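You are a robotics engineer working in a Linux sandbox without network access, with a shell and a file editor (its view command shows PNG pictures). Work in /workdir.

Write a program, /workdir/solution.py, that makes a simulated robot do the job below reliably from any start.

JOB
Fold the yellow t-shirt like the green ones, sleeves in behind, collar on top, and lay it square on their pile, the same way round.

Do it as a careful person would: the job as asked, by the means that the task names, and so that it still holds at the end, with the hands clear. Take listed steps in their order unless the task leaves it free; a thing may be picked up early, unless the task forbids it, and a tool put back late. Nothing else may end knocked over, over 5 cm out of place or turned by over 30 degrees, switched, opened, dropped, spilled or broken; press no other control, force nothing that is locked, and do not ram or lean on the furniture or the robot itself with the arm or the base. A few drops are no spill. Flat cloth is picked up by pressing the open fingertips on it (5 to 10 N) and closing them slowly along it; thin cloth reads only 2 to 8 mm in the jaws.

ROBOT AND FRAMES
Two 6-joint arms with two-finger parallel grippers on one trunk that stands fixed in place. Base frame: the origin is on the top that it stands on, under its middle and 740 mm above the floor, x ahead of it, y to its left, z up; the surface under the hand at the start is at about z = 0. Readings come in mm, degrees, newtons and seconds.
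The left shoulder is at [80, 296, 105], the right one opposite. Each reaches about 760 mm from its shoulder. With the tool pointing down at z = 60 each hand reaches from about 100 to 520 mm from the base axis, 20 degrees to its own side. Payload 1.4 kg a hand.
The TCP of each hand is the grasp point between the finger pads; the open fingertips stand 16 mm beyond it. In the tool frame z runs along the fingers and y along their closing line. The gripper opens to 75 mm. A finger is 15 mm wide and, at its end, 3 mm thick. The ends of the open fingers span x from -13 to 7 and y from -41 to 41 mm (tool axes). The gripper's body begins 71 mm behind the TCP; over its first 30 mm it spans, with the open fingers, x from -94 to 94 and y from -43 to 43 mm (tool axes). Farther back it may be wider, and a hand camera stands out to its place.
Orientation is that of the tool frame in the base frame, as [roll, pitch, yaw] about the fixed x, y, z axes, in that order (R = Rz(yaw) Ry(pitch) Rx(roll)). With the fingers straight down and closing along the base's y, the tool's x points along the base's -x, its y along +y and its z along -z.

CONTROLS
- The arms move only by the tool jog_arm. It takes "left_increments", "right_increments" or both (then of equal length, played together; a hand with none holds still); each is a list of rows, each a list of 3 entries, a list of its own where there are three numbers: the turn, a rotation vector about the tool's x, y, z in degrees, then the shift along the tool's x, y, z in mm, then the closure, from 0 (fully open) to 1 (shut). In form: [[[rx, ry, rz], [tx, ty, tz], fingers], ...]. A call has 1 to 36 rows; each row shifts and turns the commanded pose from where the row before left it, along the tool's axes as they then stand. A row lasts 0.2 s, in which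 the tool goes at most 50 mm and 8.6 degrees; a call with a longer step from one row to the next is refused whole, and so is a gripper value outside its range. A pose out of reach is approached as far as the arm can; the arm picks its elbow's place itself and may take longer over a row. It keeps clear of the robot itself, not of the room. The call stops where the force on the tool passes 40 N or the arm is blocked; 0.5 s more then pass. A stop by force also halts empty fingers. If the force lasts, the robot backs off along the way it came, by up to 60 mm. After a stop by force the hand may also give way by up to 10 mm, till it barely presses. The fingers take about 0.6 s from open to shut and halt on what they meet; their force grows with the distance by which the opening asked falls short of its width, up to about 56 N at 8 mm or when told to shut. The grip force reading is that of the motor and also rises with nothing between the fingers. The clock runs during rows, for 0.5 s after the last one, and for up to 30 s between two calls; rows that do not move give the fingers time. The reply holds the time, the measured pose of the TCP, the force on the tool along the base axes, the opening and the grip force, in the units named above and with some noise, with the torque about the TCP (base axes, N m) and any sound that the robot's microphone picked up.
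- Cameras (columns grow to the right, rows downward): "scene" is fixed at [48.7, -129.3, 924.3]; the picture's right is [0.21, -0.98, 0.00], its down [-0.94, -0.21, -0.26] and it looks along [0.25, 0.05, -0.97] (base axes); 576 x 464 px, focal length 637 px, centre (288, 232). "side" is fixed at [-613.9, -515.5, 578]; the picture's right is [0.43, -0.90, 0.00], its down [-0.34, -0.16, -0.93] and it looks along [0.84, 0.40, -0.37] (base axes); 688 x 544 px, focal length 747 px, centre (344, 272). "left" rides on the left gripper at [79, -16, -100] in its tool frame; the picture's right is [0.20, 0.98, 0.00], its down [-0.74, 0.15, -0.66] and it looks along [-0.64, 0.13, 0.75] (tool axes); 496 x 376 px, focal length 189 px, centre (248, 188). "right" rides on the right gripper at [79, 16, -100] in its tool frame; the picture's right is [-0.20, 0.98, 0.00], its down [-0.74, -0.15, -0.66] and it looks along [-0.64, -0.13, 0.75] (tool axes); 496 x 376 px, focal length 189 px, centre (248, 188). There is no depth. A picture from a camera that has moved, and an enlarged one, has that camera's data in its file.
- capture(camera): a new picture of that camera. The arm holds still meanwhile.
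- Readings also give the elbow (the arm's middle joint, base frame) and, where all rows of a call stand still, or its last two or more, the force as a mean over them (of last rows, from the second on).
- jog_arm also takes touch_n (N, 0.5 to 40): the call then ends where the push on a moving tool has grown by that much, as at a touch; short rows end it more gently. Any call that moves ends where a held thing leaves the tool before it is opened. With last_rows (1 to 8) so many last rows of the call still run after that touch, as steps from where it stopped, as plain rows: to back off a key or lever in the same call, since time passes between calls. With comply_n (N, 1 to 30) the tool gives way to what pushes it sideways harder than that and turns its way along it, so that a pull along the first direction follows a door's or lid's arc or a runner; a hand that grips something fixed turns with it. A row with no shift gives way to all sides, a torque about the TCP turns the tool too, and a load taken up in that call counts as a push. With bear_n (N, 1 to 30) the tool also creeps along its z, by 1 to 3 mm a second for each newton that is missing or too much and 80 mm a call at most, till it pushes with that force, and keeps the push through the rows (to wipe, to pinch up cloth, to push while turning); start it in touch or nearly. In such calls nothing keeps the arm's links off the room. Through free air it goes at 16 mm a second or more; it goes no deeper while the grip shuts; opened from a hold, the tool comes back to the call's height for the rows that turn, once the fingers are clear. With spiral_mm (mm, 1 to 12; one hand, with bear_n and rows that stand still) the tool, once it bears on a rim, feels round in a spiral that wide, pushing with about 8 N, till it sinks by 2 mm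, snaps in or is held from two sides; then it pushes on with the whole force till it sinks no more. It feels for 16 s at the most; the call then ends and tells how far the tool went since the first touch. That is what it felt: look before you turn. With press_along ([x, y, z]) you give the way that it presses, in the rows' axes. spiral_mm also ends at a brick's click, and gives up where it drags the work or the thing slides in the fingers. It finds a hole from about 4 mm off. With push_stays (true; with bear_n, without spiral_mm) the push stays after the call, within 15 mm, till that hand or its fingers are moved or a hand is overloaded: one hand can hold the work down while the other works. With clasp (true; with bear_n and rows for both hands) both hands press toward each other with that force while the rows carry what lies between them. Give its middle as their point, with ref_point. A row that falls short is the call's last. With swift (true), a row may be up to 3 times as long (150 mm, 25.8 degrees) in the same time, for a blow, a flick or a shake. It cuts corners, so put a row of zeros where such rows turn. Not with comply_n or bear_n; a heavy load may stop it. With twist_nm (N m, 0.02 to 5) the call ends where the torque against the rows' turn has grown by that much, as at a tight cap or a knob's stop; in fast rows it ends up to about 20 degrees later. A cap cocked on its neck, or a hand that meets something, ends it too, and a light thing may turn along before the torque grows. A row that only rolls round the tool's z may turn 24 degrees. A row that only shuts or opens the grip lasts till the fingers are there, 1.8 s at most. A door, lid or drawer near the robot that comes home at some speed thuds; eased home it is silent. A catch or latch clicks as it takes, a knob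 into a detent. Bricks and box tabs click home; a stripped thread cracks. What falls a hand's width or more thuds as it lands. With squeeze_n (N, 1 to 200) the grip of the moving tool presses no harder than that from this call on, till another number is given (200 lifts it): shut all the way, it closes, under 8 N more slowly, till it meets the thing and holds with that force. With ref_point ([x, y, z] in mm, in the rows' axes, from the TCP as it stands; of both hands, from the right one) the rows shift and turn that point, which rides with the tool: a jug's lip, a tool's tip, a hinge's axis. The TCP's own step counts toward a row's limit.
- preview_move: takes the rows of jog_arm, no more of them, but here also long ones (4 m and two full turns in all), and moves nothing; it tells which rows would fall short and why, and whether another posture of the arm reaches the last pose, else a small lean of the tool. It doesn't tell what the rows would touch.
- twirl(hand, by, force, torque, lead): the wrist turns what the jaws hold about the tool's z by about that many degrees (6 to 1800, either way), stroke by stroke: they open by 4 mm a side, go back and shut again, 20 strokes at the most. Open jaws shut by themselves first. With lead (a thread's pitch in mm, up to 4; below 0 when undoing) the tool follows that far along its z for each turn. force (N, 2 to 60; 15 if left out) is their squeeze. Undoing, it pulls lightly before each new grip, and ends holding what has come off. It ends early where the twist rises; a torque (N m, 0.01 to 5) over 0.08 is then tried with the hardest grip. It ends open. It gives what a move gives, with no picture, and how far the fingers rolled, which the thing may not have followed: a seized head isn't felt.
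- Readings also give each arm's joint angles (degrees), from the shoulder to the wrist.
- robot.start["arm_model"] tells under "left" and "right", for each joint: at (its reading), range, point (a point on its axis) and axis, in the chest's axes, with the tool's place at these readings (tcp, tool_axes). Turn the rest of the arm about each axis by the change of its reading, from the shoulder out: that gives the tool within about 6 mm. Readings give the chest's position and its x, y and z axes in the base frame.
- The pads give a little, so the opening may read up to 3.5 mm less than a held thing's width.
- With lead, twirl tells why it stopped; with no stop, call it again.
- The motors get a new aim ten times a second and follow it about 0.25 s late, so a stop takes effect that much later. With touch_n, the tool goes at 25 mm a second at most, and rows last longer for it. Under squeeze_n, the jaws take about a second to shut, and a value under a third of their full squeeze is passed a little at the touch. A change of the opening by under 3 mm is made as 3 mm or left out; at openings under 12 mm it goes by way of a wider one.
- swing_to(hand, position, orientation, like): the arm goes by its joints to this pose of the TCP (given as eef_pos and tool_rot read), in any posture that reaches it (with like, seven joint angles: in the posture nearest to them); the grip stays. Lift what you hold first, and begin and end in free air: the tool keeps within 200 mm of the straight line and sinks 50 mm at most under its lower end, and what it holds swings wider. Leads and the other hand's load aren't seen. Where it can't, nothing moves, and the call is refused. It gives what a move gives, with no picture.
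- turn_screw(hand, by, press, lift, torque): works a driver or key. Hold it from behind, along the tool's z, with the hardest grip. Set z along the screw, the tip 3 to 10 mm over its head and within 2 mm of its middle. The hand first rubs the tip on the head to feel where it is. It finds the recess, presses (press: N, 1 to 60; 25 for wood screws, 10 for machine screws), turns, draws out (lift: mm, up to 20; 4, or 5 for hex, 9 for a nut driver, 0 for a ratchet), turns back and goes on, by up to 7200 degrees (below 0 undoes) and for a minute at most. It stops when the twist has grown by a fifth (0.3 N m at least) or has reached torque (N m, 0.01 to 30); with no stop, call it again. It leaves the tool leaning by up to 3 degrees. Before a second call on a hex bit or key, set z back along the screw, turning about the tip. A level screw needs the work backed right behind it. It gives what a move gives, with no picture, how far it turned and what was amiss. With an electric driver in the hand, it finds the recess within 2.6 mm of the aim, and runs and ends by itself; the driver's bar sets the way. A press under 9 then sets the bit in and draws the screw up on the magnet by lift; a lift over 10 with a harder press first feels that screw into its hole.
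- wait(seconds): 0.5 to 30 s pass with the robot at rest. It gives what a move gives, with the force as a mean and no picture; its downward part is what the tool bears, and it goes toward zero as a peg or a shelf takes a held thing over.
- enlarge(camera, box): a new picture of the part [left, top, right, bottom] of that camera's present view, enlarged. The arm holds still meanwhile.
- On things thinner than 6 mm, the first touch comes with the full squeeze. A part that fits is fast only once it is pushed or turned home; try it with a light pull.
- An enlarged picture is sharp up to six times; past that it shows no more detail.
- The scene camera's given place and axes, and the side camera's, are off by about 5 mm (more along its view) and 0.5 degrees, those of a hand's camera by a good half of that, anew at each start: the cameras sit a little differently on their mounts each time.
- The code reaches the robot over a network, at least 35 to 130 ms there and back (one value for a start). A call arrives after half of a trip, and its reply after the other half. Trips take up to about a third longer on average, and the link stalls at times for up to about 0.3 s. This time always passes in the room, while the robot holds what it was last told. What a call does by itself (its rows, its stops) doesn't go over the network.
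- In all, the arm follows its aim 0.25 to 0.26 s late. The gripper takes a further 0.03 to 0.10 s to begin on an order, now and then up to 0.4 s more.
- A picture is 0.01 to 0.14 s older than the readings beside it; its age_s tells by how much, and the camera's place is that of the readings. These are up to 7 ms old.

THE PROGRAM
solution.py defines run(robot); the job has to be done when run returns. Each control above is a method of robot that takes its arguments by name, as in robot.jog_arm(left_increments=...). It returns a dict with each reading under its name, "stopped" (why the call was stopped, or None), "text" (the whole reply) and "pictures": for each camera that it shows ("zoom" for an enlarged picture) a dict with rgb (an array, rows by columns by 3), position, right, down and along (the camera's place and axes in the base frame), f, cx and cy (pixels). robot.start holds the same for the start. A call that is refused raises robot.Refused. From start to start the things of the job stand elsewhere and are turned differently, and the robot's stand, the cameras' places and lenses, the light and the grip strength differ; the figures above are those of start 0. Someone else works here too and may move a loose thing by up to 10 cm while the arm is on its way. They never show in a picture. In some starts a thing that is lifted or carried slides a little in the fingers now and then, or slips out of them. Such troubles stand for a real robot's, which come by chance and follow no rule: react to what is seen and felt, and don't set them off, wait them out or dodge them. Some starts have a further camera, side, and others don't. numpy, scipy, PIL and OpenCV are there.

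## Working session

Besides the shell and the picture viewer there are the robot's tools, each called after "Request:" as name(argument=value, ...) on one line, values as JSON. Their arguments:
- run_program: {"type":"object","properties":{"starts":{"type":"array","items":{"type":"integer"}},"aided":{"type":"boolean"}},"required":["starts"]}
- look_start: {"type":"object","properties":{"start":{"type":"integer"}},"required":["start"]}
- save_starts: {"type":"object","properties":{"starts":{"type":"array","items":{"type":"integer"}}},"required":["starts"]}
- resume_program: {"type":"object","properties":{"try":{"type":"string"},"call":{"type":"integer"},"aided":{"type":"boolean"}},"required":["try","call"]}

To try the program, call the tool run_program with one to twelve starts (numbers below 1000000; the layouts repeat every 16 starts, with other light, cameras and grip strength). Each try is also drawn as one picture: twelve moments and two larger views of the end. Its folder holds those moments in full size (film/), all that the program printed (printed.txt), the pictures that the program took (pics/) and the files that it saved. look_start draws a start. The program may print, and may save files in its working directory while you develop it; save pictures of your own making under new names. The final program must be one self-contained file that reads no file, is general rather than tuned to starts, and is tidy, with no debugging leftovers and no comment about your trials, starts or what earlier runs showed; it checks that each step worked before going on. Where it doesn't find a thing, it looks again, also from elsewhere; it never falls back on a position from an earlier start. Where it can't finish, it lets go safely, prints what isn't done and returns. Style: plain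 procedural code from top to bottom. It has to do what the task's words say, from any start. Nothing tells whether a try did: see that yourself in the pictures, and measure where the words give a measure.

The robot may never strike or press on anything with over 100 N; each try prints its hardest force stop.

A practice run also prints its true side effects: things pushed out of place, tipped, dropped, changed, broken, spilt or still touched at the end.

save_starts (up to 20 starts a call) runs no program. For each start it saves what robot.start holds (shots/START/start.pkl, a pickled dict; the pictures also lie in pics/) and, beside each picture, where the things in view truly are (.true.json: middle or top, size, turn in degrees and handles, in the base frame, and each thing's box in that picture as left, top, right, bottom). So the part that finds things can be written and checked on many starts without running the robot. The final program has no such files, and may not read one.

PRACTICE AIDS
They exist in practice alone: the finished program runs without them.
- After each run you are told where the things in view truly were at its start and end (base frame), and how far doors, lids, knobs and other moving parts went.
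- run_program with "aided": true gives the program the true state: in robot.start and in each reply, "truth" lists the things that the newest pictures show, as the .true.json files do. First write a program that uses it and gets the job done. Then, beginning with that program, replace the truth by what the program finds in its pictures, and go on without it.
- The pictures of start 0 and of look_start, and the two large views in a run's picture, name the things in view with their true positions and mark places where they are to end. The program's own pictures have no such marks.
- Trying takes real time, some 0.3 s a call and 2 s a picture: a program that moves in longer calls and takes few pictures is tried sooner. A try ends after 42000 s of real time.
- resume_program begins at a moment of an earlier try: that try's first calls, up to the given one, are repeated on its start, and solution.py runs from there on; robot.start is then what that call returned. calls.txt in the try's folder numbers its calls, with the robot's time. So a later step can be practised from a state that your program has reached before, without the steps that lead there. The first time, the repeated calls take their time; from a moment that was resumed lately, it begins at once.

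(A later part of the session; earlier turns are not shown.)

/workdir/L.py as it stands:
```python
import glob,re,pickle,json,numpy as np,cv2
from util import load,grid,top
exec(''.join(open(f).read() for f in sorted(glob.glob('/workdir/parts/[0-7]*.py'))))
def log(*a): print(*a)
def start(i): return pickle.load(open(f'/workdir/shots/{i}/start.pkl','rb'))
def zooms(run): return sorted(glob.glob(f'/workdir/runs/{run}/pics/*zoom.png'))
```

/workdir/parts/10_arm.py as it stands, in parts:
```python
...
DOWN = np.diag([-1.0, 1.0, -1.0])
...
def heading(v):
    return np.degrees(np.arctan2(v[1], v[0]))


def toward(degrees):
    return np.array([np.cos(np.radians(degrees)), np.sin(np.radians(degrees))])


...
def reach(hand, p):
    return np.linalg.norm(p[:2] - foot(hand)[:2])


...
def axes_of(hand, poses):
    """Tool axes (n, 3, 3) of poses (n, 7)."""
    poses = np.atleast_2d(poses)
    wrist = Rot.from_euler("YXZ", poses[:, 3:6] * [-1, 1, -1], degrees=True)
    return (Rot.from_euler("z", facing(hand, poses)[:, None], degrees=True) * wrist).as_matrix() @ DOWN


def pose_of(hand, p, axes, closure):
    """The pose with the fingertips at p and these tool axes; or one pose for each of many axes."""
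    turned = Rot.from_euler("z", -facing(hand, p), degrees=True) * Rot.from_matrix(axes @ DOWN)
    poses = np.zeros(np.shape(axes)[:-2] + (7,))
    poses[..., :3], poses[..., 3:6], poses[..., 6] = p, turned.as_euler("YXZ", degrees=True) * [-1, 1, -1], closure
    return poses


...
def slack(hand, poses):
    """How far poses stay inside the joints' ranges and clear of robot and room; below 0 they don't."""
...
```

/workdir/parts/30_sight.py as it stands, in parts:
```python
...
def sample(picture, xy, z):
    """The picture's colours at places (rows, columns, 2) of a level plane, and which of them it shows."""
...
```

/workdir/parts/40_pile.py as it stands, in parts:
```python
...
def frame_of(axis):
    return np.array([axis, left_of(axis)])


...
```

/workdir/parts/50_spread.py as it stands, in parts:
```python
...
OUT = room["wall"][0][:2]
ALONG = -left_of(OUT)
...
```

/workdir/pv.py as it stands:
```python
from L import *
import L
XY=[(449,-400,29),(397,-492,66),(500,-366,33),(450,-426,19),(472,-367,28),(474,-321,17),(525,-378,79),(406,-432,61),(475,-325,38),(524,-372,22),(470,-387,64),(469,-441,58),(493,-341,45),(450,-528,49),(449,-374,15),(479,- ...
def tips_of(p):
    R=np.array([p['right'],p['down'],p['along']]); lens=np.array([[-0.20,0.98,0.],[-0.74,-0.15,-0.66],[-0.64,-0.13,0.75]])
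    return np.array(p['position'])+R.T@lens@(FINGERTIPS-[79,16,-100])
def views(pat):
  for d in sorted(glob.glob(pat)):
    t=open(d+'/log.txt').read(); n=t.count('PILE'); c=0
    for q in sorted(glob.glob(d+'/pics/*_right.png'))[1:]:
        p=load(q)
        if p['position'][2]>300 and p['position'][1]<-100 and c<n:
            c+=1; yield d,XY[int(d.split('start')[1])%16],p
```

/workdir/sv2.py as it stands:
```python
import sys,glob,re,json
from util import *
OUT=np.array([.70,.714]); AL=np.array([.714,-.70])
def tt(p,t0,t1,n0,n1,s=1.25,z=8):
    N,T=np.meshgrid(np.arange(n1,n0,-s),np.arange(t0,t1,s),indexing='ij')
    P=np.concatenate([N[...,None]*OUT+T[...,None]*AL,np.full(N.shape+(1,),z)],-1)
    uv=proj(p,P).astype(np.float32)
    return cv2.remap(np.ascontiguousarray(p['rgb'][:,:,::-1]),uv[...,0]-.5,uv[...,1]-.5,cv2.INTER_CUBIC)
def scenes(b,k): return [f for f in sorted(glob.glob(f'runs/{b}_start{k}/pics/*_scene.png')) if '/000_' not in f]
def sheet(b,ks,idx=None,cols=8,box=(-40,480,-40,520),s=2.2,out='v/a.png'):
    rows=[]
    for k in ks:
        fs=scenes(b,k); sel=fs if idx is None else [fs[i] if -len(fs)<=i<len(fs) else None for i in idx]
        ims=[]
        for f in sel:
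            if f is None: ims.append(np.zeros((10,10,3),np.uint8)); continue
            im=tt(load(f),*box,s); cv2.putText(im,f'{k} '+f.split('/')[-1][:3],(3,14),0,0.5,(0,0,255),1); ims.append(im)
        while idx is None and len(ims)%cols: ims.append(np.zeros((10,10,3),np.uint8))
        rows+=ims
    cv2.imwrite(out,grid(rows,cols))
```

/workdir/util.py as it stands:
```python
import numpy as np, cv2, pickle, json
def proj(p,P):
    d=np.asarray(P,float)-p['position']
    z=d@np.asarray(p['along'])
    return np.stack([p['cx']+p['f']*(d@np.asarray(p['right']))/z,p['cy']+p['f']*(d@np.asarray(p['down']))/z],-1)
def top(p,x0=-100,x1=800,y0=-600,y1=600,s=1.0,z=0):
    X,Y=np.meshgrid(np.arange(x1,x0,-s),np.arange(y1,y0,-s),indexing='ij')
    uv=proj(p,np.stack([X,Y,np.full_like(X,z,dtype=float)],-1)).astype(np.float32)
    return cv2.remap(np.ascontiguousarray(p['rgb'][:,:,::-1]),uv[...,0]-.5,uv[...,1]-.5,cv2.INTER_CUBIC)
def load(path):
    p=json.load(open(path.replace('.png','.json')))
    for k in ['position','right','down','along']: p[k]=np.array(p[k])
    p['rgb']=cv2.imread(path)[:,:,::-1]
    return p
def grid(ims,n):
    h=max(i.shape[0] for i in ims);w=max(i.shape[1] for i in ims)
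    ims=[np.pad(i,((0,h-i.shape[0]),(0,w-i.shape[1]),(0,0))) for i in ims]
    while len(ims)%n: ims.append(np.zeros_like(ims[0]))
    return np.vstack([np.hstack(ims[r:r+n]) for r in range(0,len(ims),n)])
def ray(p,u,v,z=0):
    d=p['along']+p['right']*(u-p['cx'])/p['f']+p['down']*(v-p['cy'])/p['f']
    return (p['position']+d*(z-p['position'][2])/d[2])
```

```bash
cd /workdir && for k in 52 58 55 59 49; do echo "== $k"; grep "LOOK\|flat\|STRIP\|NO GRIP\|STOP\|UNFIN" runs/030_start$k/log.txt | cut -c1-150; done; python - <<E
from sv2 import *
sheet('030',[52],cols=8,s=2.3)
E
```

```text
== 52
LOOK 2.4 area 30 print 0 []
LOOK 25.1 area 30 print 0 []
LOOK 73.9 area 79 print 0 ['ends']
LOOK 95.3 area 64 print 0 ['ends', 'ends']
LOOK 116.2 area 46 print 0 ['ends', 'ends', 'ends']
LOOK 171.7 area 56 print 0 ['ends']
LOOK 196.3 area 66 print 0 ['ends', 'ends']
LOOK 217.1 area 77 print 178 ['ends', 'ends', 'ends']
UNFINISHED time cap
== 58
LOOK 2.5 area 30 print 0 []
LOOK 33.3 area 111 print 0 ['ends']
  flat 138 320 430 8.0 [215. 431.] 46
LOOK 54.2 area 138 print 0 ['ends', 'hem']
STRIP 54.2 -1.0 [158, 159, 158, 158, 159, 158, 160, 160, 159, 160, 160, 161, 182, 193, 185, 181, 178, 177, 169, 134] 108.0
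STRIP 54.2 1.0 [160, 155, 159, 160, 160, 159, 160, 160, 161, 160, 160, 161, 184, 182, 189, 190, 187, 182, 165, 134] 107.0
STRIP 78.8 -1.0 [82, 87, 86, 86, 89, 89, 90, 89, 90, 89, 88, 87, 86, 85, 86, 87, 91, 91, 93, 95] 10.0
STRIP 78.8 1.0 [158, 154, 159, 159, 158, 159, 159, 160, 161, 160, 160, 161, 184, 182, 187, 191, 187, 182, 167, 134] 107.0
STRIP 97.1 -1.0 [74, 77, 77, 79, 80, 80, 81, 81, 81, 80, 79, 80, 78, 78, 80, 82, 85, 85, 86, 88] 3.0
STRIP 97.1 1.0 [86, 87, 88, 88, 89, 90, 91, 90, 91, 89, 86, 80, 84, 86, 87, 88, 89, 89, 87, 89] 7.0
== 55
LOOK 2.5 area 30 print 0 []
LOOK 32.2 area 105 print 0 ['ends']
  flat 136 321 424 10.0 [218. 434.] 48
LOOK 53.1 area 136 print 0 ['ends', 'hem']
STRIP 53.1 -1.0 [158, 157, 157, 158, 158, 159, 158, 159, 160, 160, 161, 161, 203, 204, 195, 193, 191, 191, 164] 120.0
STRIP 53.1 1.0 [145, 151, 157, 159, 160, 160, 160, 161, 160, 160, 160, 161, 177, 194, 187, 181, 173, 166, 155] 109.0
STRIP 83.1 -1.0 [83, 87, 88, 87, 90, 89, 89, 89, 90, 89, 89, 90, 88, 86, 87, 87, 88, 88, 89] 5.0
STRIP 83.1 1.0 [130, 137, 146, 148, 148, 151, 152, 153, 154, 154, 156, 158, 177, 193, 185, 177, 170, 163, 152] 108.0
STRIP 110.0 -1.0 [56, 61, 64, 66, 68, 71, 73, 73, 75, 78, 78, 80, 80, 82, 85, 87, 88, 90, 91] 7.0
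STRIP 110.0 1.0 [97, 88, 88, 79, 82, 86, 89, 90, 90, 91, 88, 87, 86, 84, 83, 82, 79, 78, 76] 12.0
== 59
LOOK 2.4 area 31 print 0 []
LOOK 31.6 area 110 print 0 ['ends']
  flat 140 320 434 10.0 [212. 435.] 43
LOOK 51.6 area 140 print 0 ['ends', 'hem']
STRIP 51.6 -1.0 [159, 157, 156, 156, 158, 158, 159, 160, 160, 161, 160, 161, 183, 201, 193, 189, 187, 183, 171, 138] 116.0
STRIP 51.6 1.0 [151, 153, 155, 157, 158, 159, 159, 160, 160, 160, 160, 160, 185, 200, 198, 195, 185, 178, 164, 138] 115.0
STRIP 69.1 -1.0 [87, 88, 90, 91, 91, 91, 90, 89, 90, 90, 88, 89, 88, 89, 89, 89, 88, 87, 93, 97] 12.0
STRIP 69.1 1.0 [146, 149, 151, 153, 155, 156, 157, 157, 157, 157, 157, 158, 185, 200, 198, 193, 183, 175, 160, 132] 115.0
STRIP 90.0 -1.0 [65, 67, 69, 69, 70, 71, 71, 72, 73, 73, 74, 76, 77, 77, 79, 79, 81, 87, 92, 77] 7.0
STRIP 90.0 1.0 [84, 85, 86, 85, 86, 85, 86, 85, 86, 85, 85, 85, 86, 87, 88, 87, 88, 87, 86, 86] 3.0
== 49
LOOK 2.5 area 30 print 0 []
LOOK 32.3 area 108 print 0 ['ends']
  flat 139 322 434 9.0 [212. 432.] 46
LOOK 51.7 area 139 print 0 ['ends', 'hem']
STRIP 51.7 -1.0 [156, 157, 158, 158, 158, 159, 159, 160, 160, 160, 161, 161, 177, 180, 181, 181, 181, 182, 179, 137] 97.0
STRIP 51.7 1.0 [154, 155, 156, 157, 160, 161, 160, 160, 160, 159, 159, 160, 162, 183, 190, 191, 181, 175, 173, 151] 108.0
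STRIP 77.1 -1.0 [157, 160, 161, 159, 158, 157, 155, 150, 146, 141, 135, 131, 128, 131, 127, 125, 123, 107, 103, 101] 76.0
STRIP 77.1 1.0 [153, 154, 155, 156, 158, 159, 159, 159, 158, 159, 159, 160, 162, 183, 190, 191, 181, 175, 173, 151] 108.0
STRIP 95.6 -1.0 [78, 79, 80, 80, 82, 81, 80, 80, 82, 83, 83, 83, 84, 86, 87, 88, 90, 90, 89, 88] 5.0
STRIP 95.6 1.0 [153, 154, 155, 155, 157, 159, 158, 159, 158, 159, 159, 160, 162, 183, 191, 191, 181, 175, 173, 151] 108.0
STRIP 117.3 -1.0 [64, 67, 69, 69, 71, 70, 70, 71, 72, 73, 74, 76, 78, 81, 85, 86, 87, 86, 86, 82] 2.0
STRIP 117.3 1.0 [79, 80, 83, 84, 85, 86, 88, 88, 88, 89, 87, 86, 85, 84, 85, 85, 84, 83, 81, 80] 4.0
```

View /workdir/v/a.png

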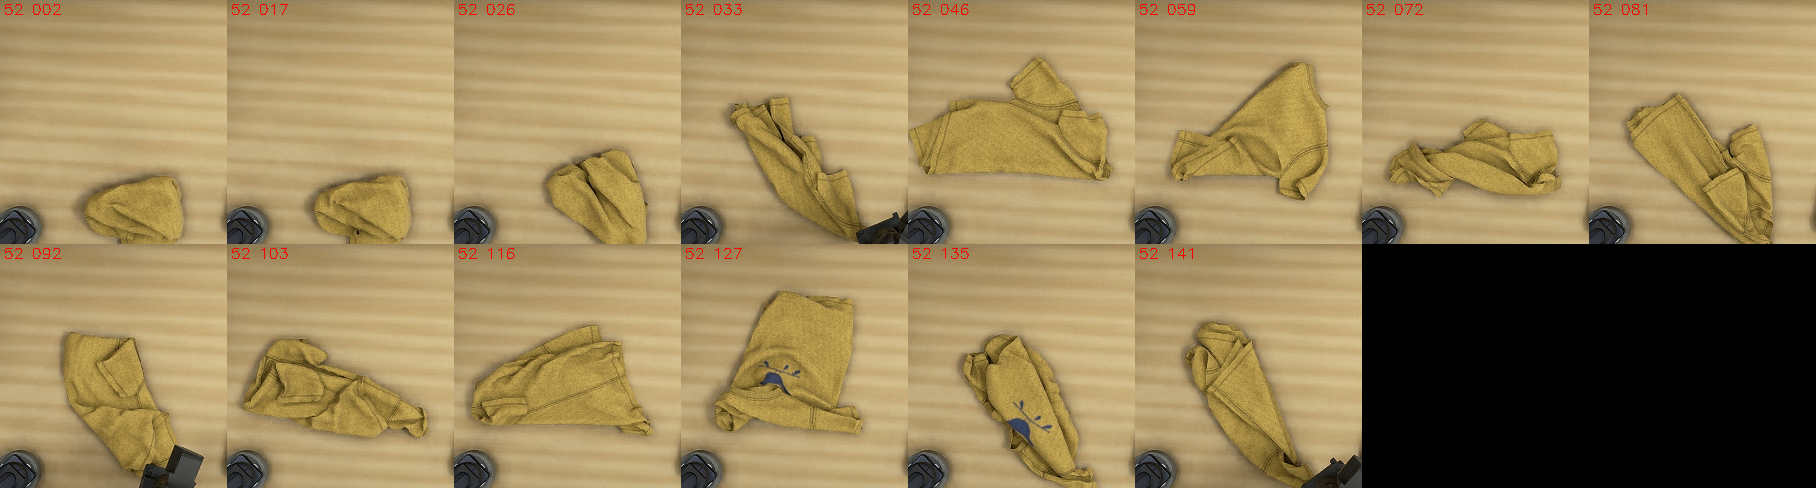

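```bash
cd /workdir && for k in 48 58 55 59 49; do echo "== $k"; awk '/holds left/{f=1} f&&/raised/{print; getline; print; exit} f' runs/030_start$k/log.txt | grep -v "truth\|TURN\|preview" | cut -c1-150; done; ls runs/030_start48/pics | grep png | tail -32 | tr '\n' ' '; tail -60 runs/030_start48/calls.txt | cut -c1-60 | head -30
```

```text
== 48
  holds left [59. 85.] 56 99
  holds right [ 61. -81.] 58 97
  hover 142.8 l [301,144,28,-2,-1,-70] e[-10,2,6] gap 53.6
  edge left 7.5 [313. 137.  11.]
  pinch 146.2 l [326,122,9,1,-1,-71] e[-5,2,18] gap 4.7
  hover 150.6 r [431,25,41,20,6,-10] e[-7,1,10] gap 54.6
  edge right 18.5 [438.  27.  12.]
  pinch 154.1 r [432,38,10,23,5,-12] e[16,2,23] gap 6.0
  raised 157.5 l [238,31,175,73,11,-6] e[-3,-4,0] gap 4.5 r [339,-49,166,29,53,-57] e[0,2,-9] gap 4.5
  left behind 34.0
== 58
  holds left [70. 74.] 67 83
  holds right [ 75. -88.] 72 90
  hover 146.4 l [286,131,23,-2,-1,-72] e[-14,3,1] gap 49.3
  edge left 13.5 [301. 124.   6.]
  pinch 150.0 l [312,107,5,1,-2,-74] e[-5,-2,17] gap 3.7
  hover 154.5 r [405,16,39,14,4,-9] e[-11,-3,12] gap 45.6
  edge right 8.5 [414.  23.  13.]
  pinch 158.1 r [406,32,12,16,3,-10] e[5,-1,24] gap 3.4
  raised 162.7 l [222,23,171,72,16,-6] e[-2,-1,-4] gap 3.4 r [319,-53,167,31,52,-56] e[2,3,-8] gap 3.4
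  left behind -37.0
== 55
  holds left [82. 68.] 75 84
  holds right [ 49. -76.] 48 86
  hover 152.9 l [324,111,32,-1,-1,-77] e[-7,4,10] gap 55.4
  edge left 17.5 [335. 105.   8.]
  pinch 156.5 l [349,87,6,1,-1,-78] e[-1,2,17] gap 7.2
  hover 161.1 r [424,-9,36,12,6,-19] e[-8,-3,8] gap 49.3
  edge right 7.5 [433.  -2.  15.]
  pinch 164.6 r [425,5,14,13,4,-20] e[13,0,25] gap 4.0
  raised 168.2 l [271,-8,171,72,15,-8] e[-2,-2,-4] gap 6.5 r [348,-91,166,24,48,-64] e[4,0,-9] gap 4.0
  left behind 5.0
== 59
  holds left [66. 84.] 63 88
  holds right [ 81. -63.] 77 92
  hover 132.3 l [321,125,31,-1,-1,-60] e[-10,1,9] gap 46.8
  edge left 12.5 [333. 120.   7.]
  pinch 135.7 l [339,108,4,1,-1,-61] e[-4,2,15] gap 7.5
  hover 140.4 r [428,2,40,15,2,-4] e[-7,0,12] gap 59.4
  edge right 9.5 [434.   7.  11.]
  pinch 143.8 r [427,21,10,17,0,-3] e[13,0,23] gap 8.3
  raised 147.2 l [240,33,167,72,0,-2] e[-1,-3,-8] gap 4.2 r [314,-45,163,28,53,-53] e[-6,5,-12] gap 4.4
  left behind -60.0
== 49
  holds left [63. 69.] 60 86
  holds right [ 65. -71.] 62 87
  hover 160.7 l [330,127,32,-1,-1,-65] e[-6,3,10] gap 57.8
  edge left 6.5 [339. 122.   8.]
  pinch 164.2 l [348,105,5,1,-1,-66] e[-2,4,16] gap 5.3
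  hover 169.0 r [429,13,41,16,4,-8] e[-6,-1,12] gap 55.1
  edge right 12.5 [433.  15.  12.]
  pinch 172.5 r [425,27,10,18,2,-8] e[12,-2,23] gap 6.8
  raised 176.4 l [258,22,168,72,3,-4] e[1,-3,-7] gap 5.3 r [332,-54,162,28,52,-58] e[5,0,-13] gap 6.1
  left behind -35.0
048_right.png 050_right.png 054_scene.png 056_scene.png 061_scene.png 065_left.png 066_right.png 068_left.png 072_scene.png 074_scene.png 079_scene.png 082_left.png 088_right.png 091_right.png 094_scene.png 100_scene.png 102_right.png 105_right.png 107_right.png 110_left.png 116_right.png 121_scene.png 123_zoom.png 124_right.png 125_left.png 128_zoom.png 129_right.png 130_left.png 136_right.png 147_right.png 157_right.png 167_right.png 83 134.9 s jog_arm
84 134.9 s capture
85 138.5 s jog_arm
86 138.6 s capture
87 140.2 s jog_arm
88 140.2 s capture
89 142.8 s jog_arm
90 143.9 s jog_arm
91 144.0 s capture
92 146.2 s jog_arm
93 148.2 s jog_arm
94 150.6 s jog_arm
95 151.8 s jog_arm
96 151.9 s capture
97 154.1 s jog_arm
98 154.7 s preview_move
99 157.5 s jog_arm
100 157.6 s capture
101 161.2 s jog_arm
102 161.2 s enlarge
103 161.3 s capture
104 161.4 s capture
105 163.8 s jog_arm
106 165.0 s jog_arm
107 165.1 s enlarge
108 165.2 s capture
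109 165.3 s capture
110 166.7 s jog_arm
111 167.9 s jog_arm
112 171.7 s jog_arm
```

```bash
cd /workdir && python - <<E
from sv2 import *
d='runs/030_start48/pics/'
ims=[cv2.resize(tt(load(d+f),60,400,60,420,0.75),(496,496)) for f in ('079_scene.png','094_scene.png','100_scene.png','121_scene.png')]
hs=[cv2.resize(cv2.imread(d+f),(496,376)) for f in ('110_left.png','116_right.png','124_right.png','125_left.png')]
cv2.imwrite('v/a.png',np.vstack([np.hstack(ims),np.hstack(hs)]))
E
```

```text
(no output)
```

View /workdir/v/a.png

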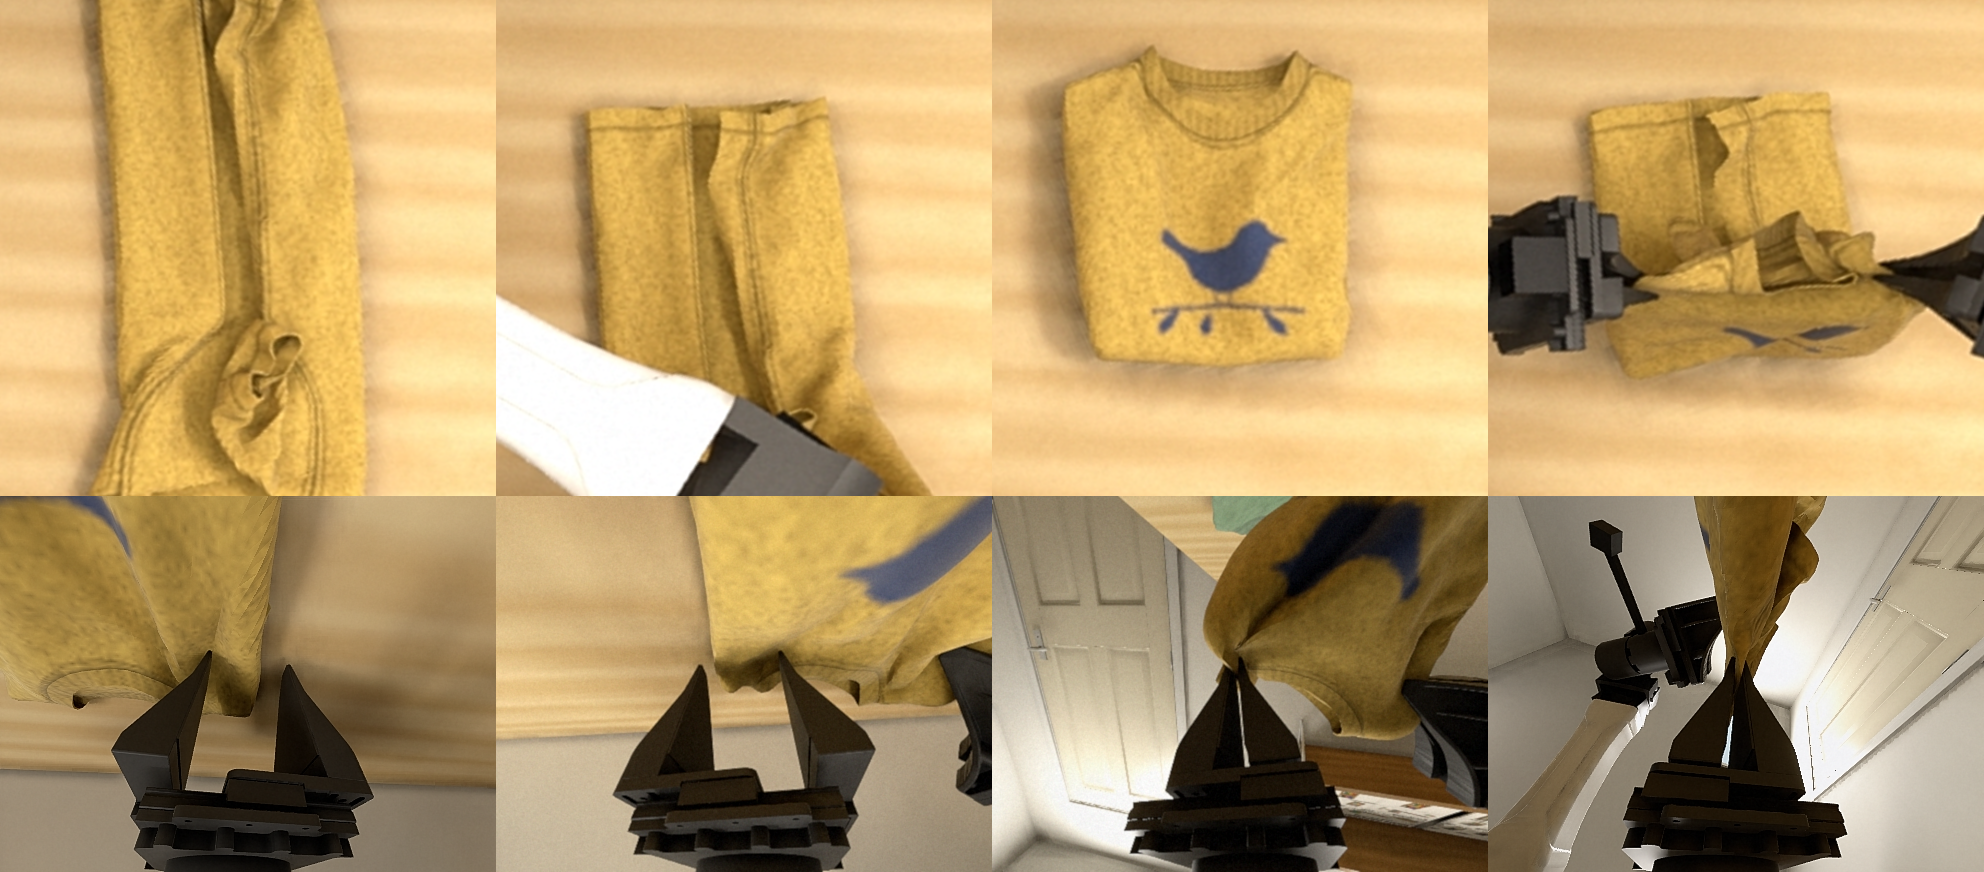

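```bash
cd /workdir && python - <<E
from sv2 import *
rows=[]
for k in (58,59,49,55):
    fs=scenes('030',k)
    ims=[tt(load(fs[-4]),60,370,-20,460,1.1)]+[tt(load(f),30,400,-20,460,1.1) for f in fs[-3:]]
    rows.append(np.hstack(ims))
cv2.imwrite('v/a.png',np.vstack([np.hstack(rows[:2]),np.hstack(rows[2:])])[:, :])
im=cv2.imread('v/a.png'); print(im.shape); cv2.imwrite('v/a.png',cv2.resize(im,None,fx=2000/im.shape[1],fy=2000/im.shape[1],interpolation=cv2.INTER_AREA))
E
```

```text
(874, 2586, 3)
```

View /workdir/v/a.png

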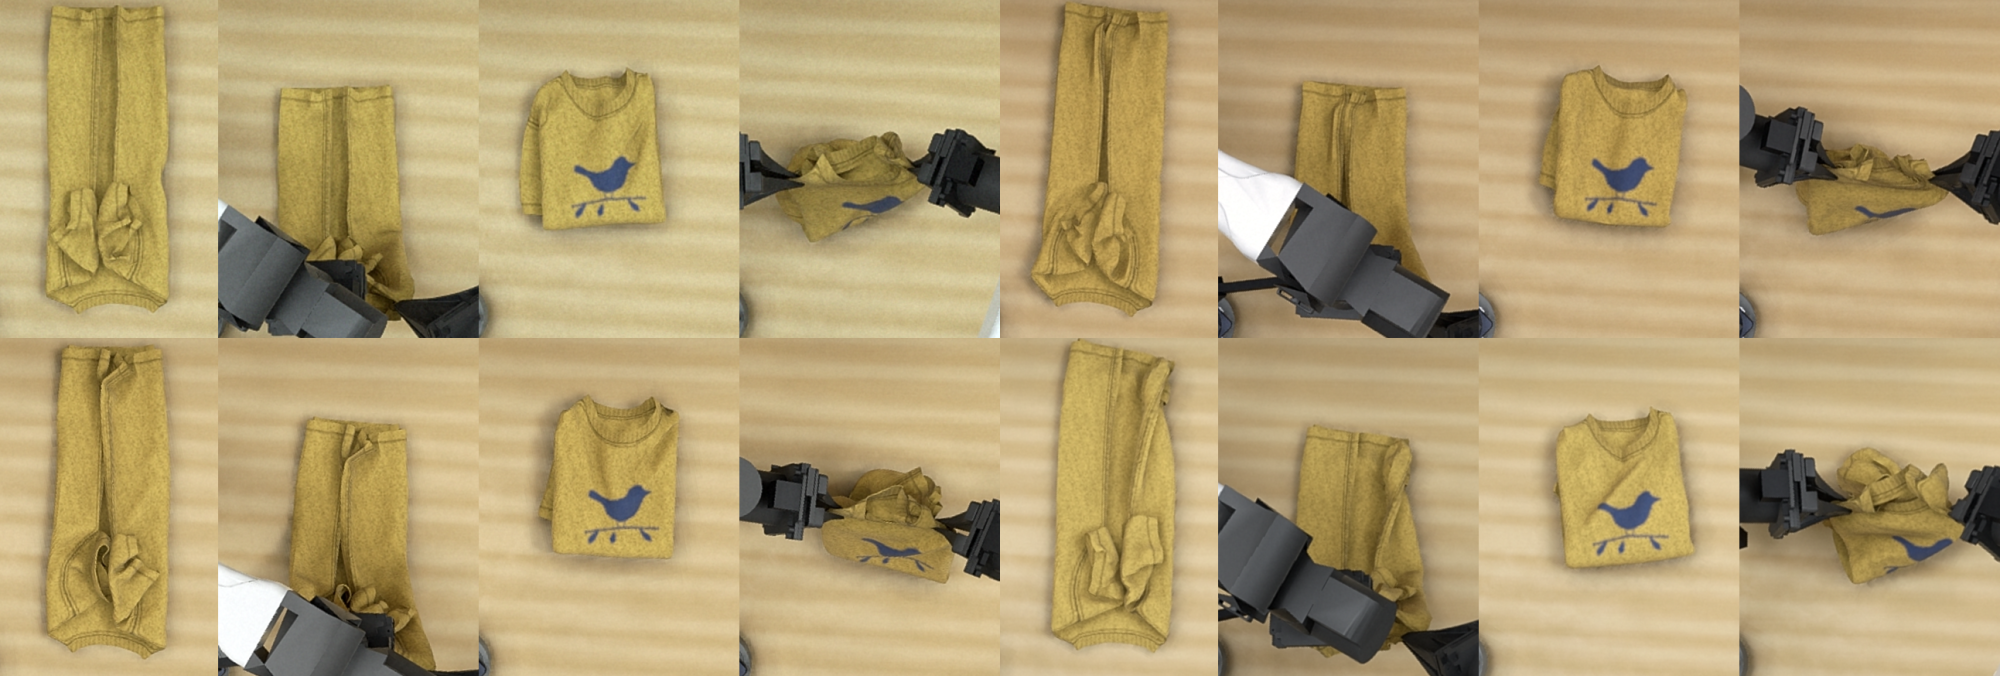

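```bash
cd /workdir && python - <<E
from sv2 import *
ims=[]
for k in (48,58,59,55):
    fs=scenes('030',k)
    sel=fs[:-3]
    # from the flat shirt on
    sel=sel[3:] if k!=48 else sel[-7:]
    print(k,[f.split('/')[-1][:3] for f in fs])
    sel=sel[:7]
    for f in sel: ims.append(tt(load(f),-10,440,-50,260,1.58))
    ims+= [np.zeros((10,10,3),np.uint8)]*(7-len(sel))
cv2.imwrite('v/a.png',grid(ims,7))
E
```

```text
48 ['002', '009', '019', '030', '054', '056', '061', '072', '074', '079', '094', '100', '121']
58 ['002', '009', '019', '030', '043', '045', '049', '057', '059', '064', '088', '094', '113']
59 ['002', '009', '019', '030', '040', '042', '047', '060', '062', '067', '083', '089', '110']
55 ['002', '009', '019', '030', '048', '050', '055', '069', '071', '075', '090', '096', '117']
```

View /workdir/v/a.png

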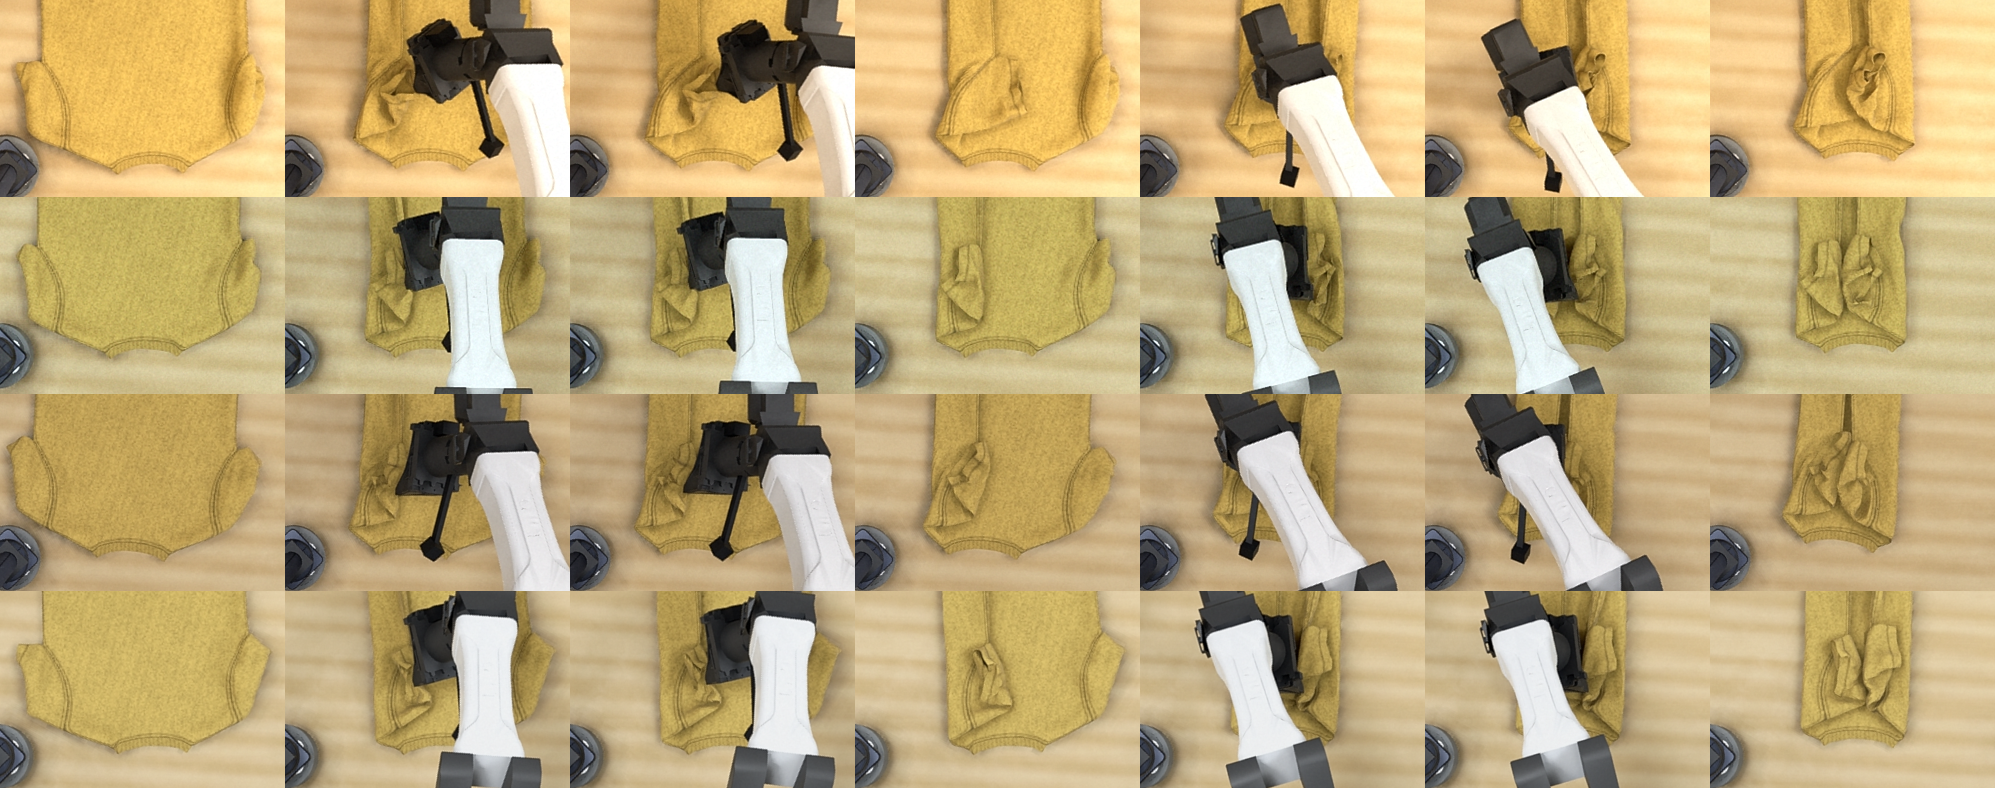

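```bash
cd /workdir && ls runs/030_start55 runs/030_start55/film | tr '\n' ' '; echo; cat runs/030_start55/printed.txt | cut -c1-1500; ls runs/030_start55/pics/*.true.json 2>/dev/null | tail -1; cat fv.py; cat x_res.py; cat shots/0/pics/000_side.true.json 2>/dev/null | tr -d ' \n' | cut -c1-1800
```

```text
runs/030_start55: calls.txt film film.png log.txt pics printed.txt solution.py  runs/030_start55/film: 00_0s.png 01_15s.png 02_32s.png 03_49s.png 04_65s.png 05_80s.png 06_94s.png 07_110s.png 08_130s.png 09_147s.png 10_179s.png 11_206s.png 
The t-shirt lies folded on the pile.
from L import *
import L,sys
from pv import XY,tips_of
from sv2 import scenes, tt
def final_view(d,s=1.25,half=190):
    t=open(d+'/log.txt').read(); m=re.findall(r'PILE \S+ \[([^\]]*)\] \S+ True',t)
    if not m or 'FINAL' not in t: return None
    x=np.array(m[-1].split(),float); p=load(sorted(glob.glob(d+'/pics/*_right.png'))[-1]); p=drooped(p,tips_of(p),x[3:])
    ax=toward(x[2]); u=np.arange(half,-half,-s); xy=x[:2]+u[:,None,None]*ax+u[None,:,None]*left_of(ax)
    im=sample(p,xy,56.)[0][:,:,::-1].astype(np.uint8).copy(); c=half/s
    for e,col in ((0,(255,0,0)),(25,(0,0,255))): cv2.rectangle(im,(int(c-(94.5+e)/s),int(c-(114.5+e)/s)),(int(c+(94.5+e)/s),int(c+(114.5+e)/s)),col,1)
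    cv2.putText(im,d.split('start')[1],(3,16),0,0.6,(0,0,255),2); return im
def pack_view(d,s=1.25):
    k=d.split('start')[1]; b=d[5:8]; fs=scenes(b,k)
    return [tt(load(f),23,403,-60,320,s) for f in fs[-3:-1]]
if __name__=='__main__':
    ims=[]
    for d in sorted(glob.glob(f'runs/{sys.argv[1]}_start*')):
        im=final_view(d)
        if im is not None: ims.append(im)
    cv2.imwrite('v/a.png',grid(ims,5 if len(ims)<11 else 4))


CAP = 9999.0
def begin(robot):
    last.update(robot.wait(seconds=0.5))
    for hand in SIDE:
        anchor(robot, hand)
    room["lenient"] = True
    room["scene error"] = scene_error(robot.capture(camera="scene")["pictures"]["scene"])
    try: room["side"] = robot.capture(camera="side")["pictures"]["side"]
    except Exception: pass
    axes, picture = axes_of("right", aim["right"])[0], robot.capture(camera="right")["pictures"]["right"]
    room["right lens"] = {**picture, "position": (np.asarray(picture["position"], float) - aim["right"][:3]) @ axes,
                          **{k: np.asarray(picture[k], float) @ axes for k in ("right", "down", "along")}}


def run(robot):
    begin(robot)
    shirt = look(robot)
    pack = fold_up(robot, shirt, body_frame(shirt, -OUT))
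    pile = find_pile(robot)
    if FORCE is not None: pile["middle"] = pile["middle"] + FORCE @ frame_of(pile["axis"])
    lay_on_pile(robot, pack, pile)
    if FORCE is not None: pile["middle"] = pile["middle"] - FORCE @ frame_of(pile["axis"])
    log("FAULT", fault_of(square_up(robot, pack, pile), pile))
    peek(robot)
    let_go(robot)
FORCE = None
{"time_s":0.0,"things":[{"name":"yellowstampedt-shirt","centre":[228.0,-173.0,30.0],"corners":[[133.0,-224.0,2.0],[241.0,-271.0,35.0],[327.0,-157.0,50.0],[161.0,-63.0,19.0]],"top_z":78.0,"own_corners":[[195.0,-189.0,2.0],[161.0,-141.0,2.0],[174.0,-181.0,23.0],[252.0,-148.0,2.0]],"lies_open":0.21,"neck":[207.0,-104.0,2.0],"box":[290,339,454,455]},{"name":"foldedgreent-shirt","centre":[449.0,-400.0,31.0],"size":[189.0,229.0,21.0],"yaw":-61.0,"tilt":0,"foot_top_z":[21.0,42.0],"box":[504,323,661,397]},{"name":"foldedgreent-shirt","centre":[455.0,-392.0,10.0],"size":[189.0,229.0,21.0],"yaw":-63.0,"tilt":0,"foot_top_z":[-2.0,22.0],"box":[500,336,651,407]}]}
```

```bash
cd /workdir && cat tp.py; cat L.py; cat t.py | head -120
```

```text
from L import *
from pv import XY
import sys,time
class R:
    class Refused(Exception): pass
    def preview_move(s,**k): return {}
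box={'middle':spot(213,240),'axis':OUT,'size':np.array([216.,182])}
ways=corner_ways(OUT,CORNER); held={}
for h,s in SIDE.items():
    c=spot(213-s*88,322); g=grips_for({h:(c-30*ways[h],heading(ways[h]),0.0)},4.0)[h]; held[h]=changed(g,closure=1.0); aim[h]=held[h]
aim['left']=changed(aim['left'],z=22.,tilt=50.)
print({h:v.round() for h,v in held.items()}, arms_apart(aim['left'],aim['right']), arms_apart(held['left'],aim['right']))
for k in map(int,sys.argv[1:]):
    x,y,hd=XY[k]; t=time.time(); print(k,end=' ')
    r=nearest_laying(R(),held,box,{'middle':np.array([x,y],float),'axis':toward(hd)})
    p=plan_paths(r,200.); print('   path slack',[slack(h,p[h]).min().round(1) for h in SIDE],'arms',arms_apart(p['left'],p['right']).min().round(),len(p['left']),'cpu',round(time.time()-t,1))
import glob,re,pickle,json,numpy as np,cv2
from util import load,grid,top
exec(''.join(open(f).read() for f in sorted(glob.glob('/workdir/parts/[0-7]*.py'))))
def log(*a): print(*a)
def start(i): return pickle.load(open(f'/workdir/shots/{i}/start.pkl','rb'))
def zooms(run): return sorted(glob.glob(f'/workdir/runs/{run}/pics/*zoom.png'))
from mock import *
import sys,time
PILE+= [[493,-341,-45],[450,-528,-41],[449,-374,-75],[479,-364,-40]]
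def S(run,k): return load(sorted(glob.glob(f'/workdir/runs/{run}/pics/*zoom.png'))[k])
def poly_pic(m,pts):
    from util import proj
    p=dict(m.start['pictures']['scene']); p={k:(np.array(v) if k in('position','right','down','along') else v) for k,v in p.items()}
    q0=m.g['remounted'](p,m.g['room']['scene error']); im=np.full(p['rgb'].shape,(215,180,130),np.uint8); cv2.fillPoly(im,[proj(q0,[[*q,0] for q in pts]).astype(np.int32)],(200,170,70)); p['rgb']=im; return p
def green_pic(m,p,i,yellow=False):
    from util import proj
    p={k:(np.array(v) if k in('position','right','down','along') else v) for k,v in p.items()}
    H=m.g['HALF_TOP']; o=np.vstack([H,(H*[1,-1])[::-1]]); d=m.g['toward'](PILE[i][2]+90); F=np.array([d,[-d[1],d[0]]]); im=np.full(p['rgb'].shape,(215,180,130),np.uint8)
    for q,c in ((o,(200,170,70) if yellow else (120,160,120)),(np.array([[-30,-30],[-30,30],[-70,30],[-70,-30]]),(50,70,120))):
        cv2.fillPoly(im,[proj(p,np.c_[q@F+PILE[i][:2],np.full(len(q),40)]).astype(np.int32)],c)
    p['rgb']=im; return p
class M(Mock):
    def capture(s,camera):
        r=dict(s.r); g=s.g
        if camera=='scene':
            import inspect; st=inspect.stack(); names=[f.function for f in st]; j=[16,17,18,19,21,22,24,26][s.i%8]
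            loc=lambda n: st[names.index(n)].frame.f_locals
            if 'spread_out' in names:
                k=s.k; s.k+=1; fs=sorted(glob.glob(f'/workdir/runs/018_start{j}/pics/*_scene.png'))
                p=g['remounted'](load(fs[min(k,3)+1]),g['scene_error'](load(fs[0]))-g['room']['scene error']); s.flat=p; s.n=0
            elif 'fold_up' in names:
                b=loc('fold_up')['body']; P=lambda l: poly_pic(s,[b['hem']+b['axis']*v+g['left_of'](b['axis'])*u for v,u in l])
                if 'fold_sides' in names:
                    e=8*('draw_to_crease' in names)
                    p=P(((0,155),(0,-78-e),(420,-85-e),(420,100),(370,190),(290,200),(270,155))) if s.n==0 else P(((0,78+e),(0,-78),(420,-85),(420,85+e)))
                    s.n+=not e
                elif 'fold_over' in names: p=P(((108,84),(108,-84),(400,-88),(400,88)))
                else: p=P(((112,88),(95,57),(110,30),(110,-30),(95,-57),(112,-88),(315,-88),(315,88)))
            else: p=s.start['pictures']['scene']
        elif camera=='right' and s.r['right_eef_pos'][2]>100: p=green_pic(s,hand_pic(s,camera),s.i,'laid' in open('log.txt').read())
        else: p=hand_pic(s,camera)
        r['pictures']={camera:p}; return r
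    def enlarge(s,camera,box): return dict(s.r)
def go(i):
    os.makedirs(f'/tmp/m{i}',exist_ok=True); os.chdir(f'/tmp/m{i}'); open('log.txt','w').close()
    g={}; exec(compile(open('/workdir/solution.py').read(),'solution.py','exec'),g); m=M(i); m.g=g; m.i=i; m.k=0; t=time.time(); g['run'](m); print('==',i,'T',m.r['time'],'cpu',round(time.time()-t,1)); return open('log.txt').read()
if __name__=='__main__':
    for i in sys.argv[2:]:
        print('\n'.join(l[:250] for l in go(int(i)).split('\n') if any(k in l for k in sys.argv[1].split(','))))
```

```bash
cd /workdir && python - <<E
from L import *
from pv import XY
def pose(xy,way,th,flip):
    axes=Rot.from_euler("ZY",[heading(way)+180*flip,-th*(1-2*flip)],degrees=True).as_matrix()@DOWN
    return pose_of("right",np.array([*xy,4.]),axes,0.)
for k in range(16):
    x,y,hd=XY[k]; m=np.array([x,y],float); F=frame_of(toward(hd))
    R=lambda m:(reach("left",m+[-105,62]@F),reach("left",m+[75,62]@F))
    s=f'{k:2d} R {np.round(R(m))}'
    for j,half in ((0,114),(1,94)):
        ds=[d for d in range(0,300,10) if R(m+d*F[j])[0]<=750 and R(m+d*F[j])[1]<=740]
        if not ds: s+=f' | {j}: none'; continue
        d=ds[0]; s+=f' | {j}: d {d}'
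        if d==0: continue
        for sg in (1,-1):
            way=sg*F[j]; a=m+(0 if sg>0 else d)*F[j]-way*(half+35); b=a+way*(d+35)
            for flip in (0,1):
                ok=[th for th in range(0,50,5) if slack("right",np.array([pose(a+u*(b-a),way,th,flip) for u in np.linspace(0,1,6)])).min()>=0]
                s+=f' {"out" if sg>0 else "back"}{flip}:{(ok[0],ok[-1]) if ok else "-"}'
    print(s.replace(', ',','))
p=pose([400,-400],np.array([1.,0]),30,0); print(axes_of("right",p)[0].round(2), axes_of("right",pose([400,-400],np.array([1.,0]),30,1))[0].round(2))
for i in (0,1,5,9):
    pic=start(i)['pictures']['scene']; 
    N=np.arange(-320,-150,1.); xy=N[None,:,None]*OUT+np.array([380.,400,420])[:,None,None]*ALONG
    c,sh=sample(pic,xy,0.); g=np.abs(np.diff(c.sum(-1).mean(0))); print(i,N[np.argmax(g*sh.all(0)[1:]*sh.all(0)[:-1])],sh.mean())
E
```

```text
 0 R [746. 743.] | 0: none | 1: d 10 out0:- out1:- back0:(0,40) back1:(10,45)
 1 R [895. 764.] | 0: d 210 out0:(0,5) out1:(0,5) back0:- back1:- | 1: d 280 out0:- out1:- back0:- back1:-
 2 R [743. 741.] | 0: none | 1: d 10 out0:- out1:- back0:(0,40) back1:(10,45)
 3 R [752. 780.] | 0: none | 1: d 50 out0:- out1:- back0:(0,40) back1:(0,45)
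 4 R [722. 731.] | 0: d 0 | 1: d 0
 5 R [662. 714.] | 0: d 0 | 1: d 0
 6 R [860. 725.] | 0: d 150 out0:- out1:- back0:- back1:- | 1: d 220 out0:- out1:- back0:- back1:-
 7 R [830. 716.] | 0: d 130 out0:(0,25) out1:(0,40) back0:- back1:- | 1: d 120 out0:- out1:- back0:- back1:-
 8 R [705. 686.] | 0: d 0 | 1: d 0
 9 R [739. 777.] | 0: none | 1: d 40 out0:- out1:- back0:(0,40) back1:(0,45)
10 R [815. 708.] | 0: d 110 out0:(0,35) out1:(0,45) back0:- back1:- | 1: d 100 out0:- out1:- back0:(0,40) back1:-
11 R [852. 757.] | 0: d 200 out0:(10,40) out1:(0,35) back0:- back1:- | 1: d 140 out0:- out1:- back0:(0,40) back1:-
12 R [742. 701.] | 0: d 0 | 1: d 0
13 R [909. 829.] | 0: none | 1: d 200 out0:- out1:- back0:(0,40) back1:-
14 R [696. 743.] | 0: none | 1: d 10 out0:- out1:- back0:(0,40) back1:(0,45)
15 R [767. 705.] | 0: d 50 out0:(0,40) out1:(0,45) back0:- back1:- | 1: d 20 out0:- out1:- back0:(0,40) back1:-
[[-0.87 -0.    0.5 ]
 [-0.    1.   -0.  ]
 [-0.5  -0.   -0.87]] [[ 0.87  0.    0.5 ]
 [ 0.   -1.   -0.  ]
 [ 0.5   0.   -0.87]]
0 -268.0 1.0
1 -320.0 0.0
5 -320.0 0.09215686274509804
9 -206.0 1.0
```

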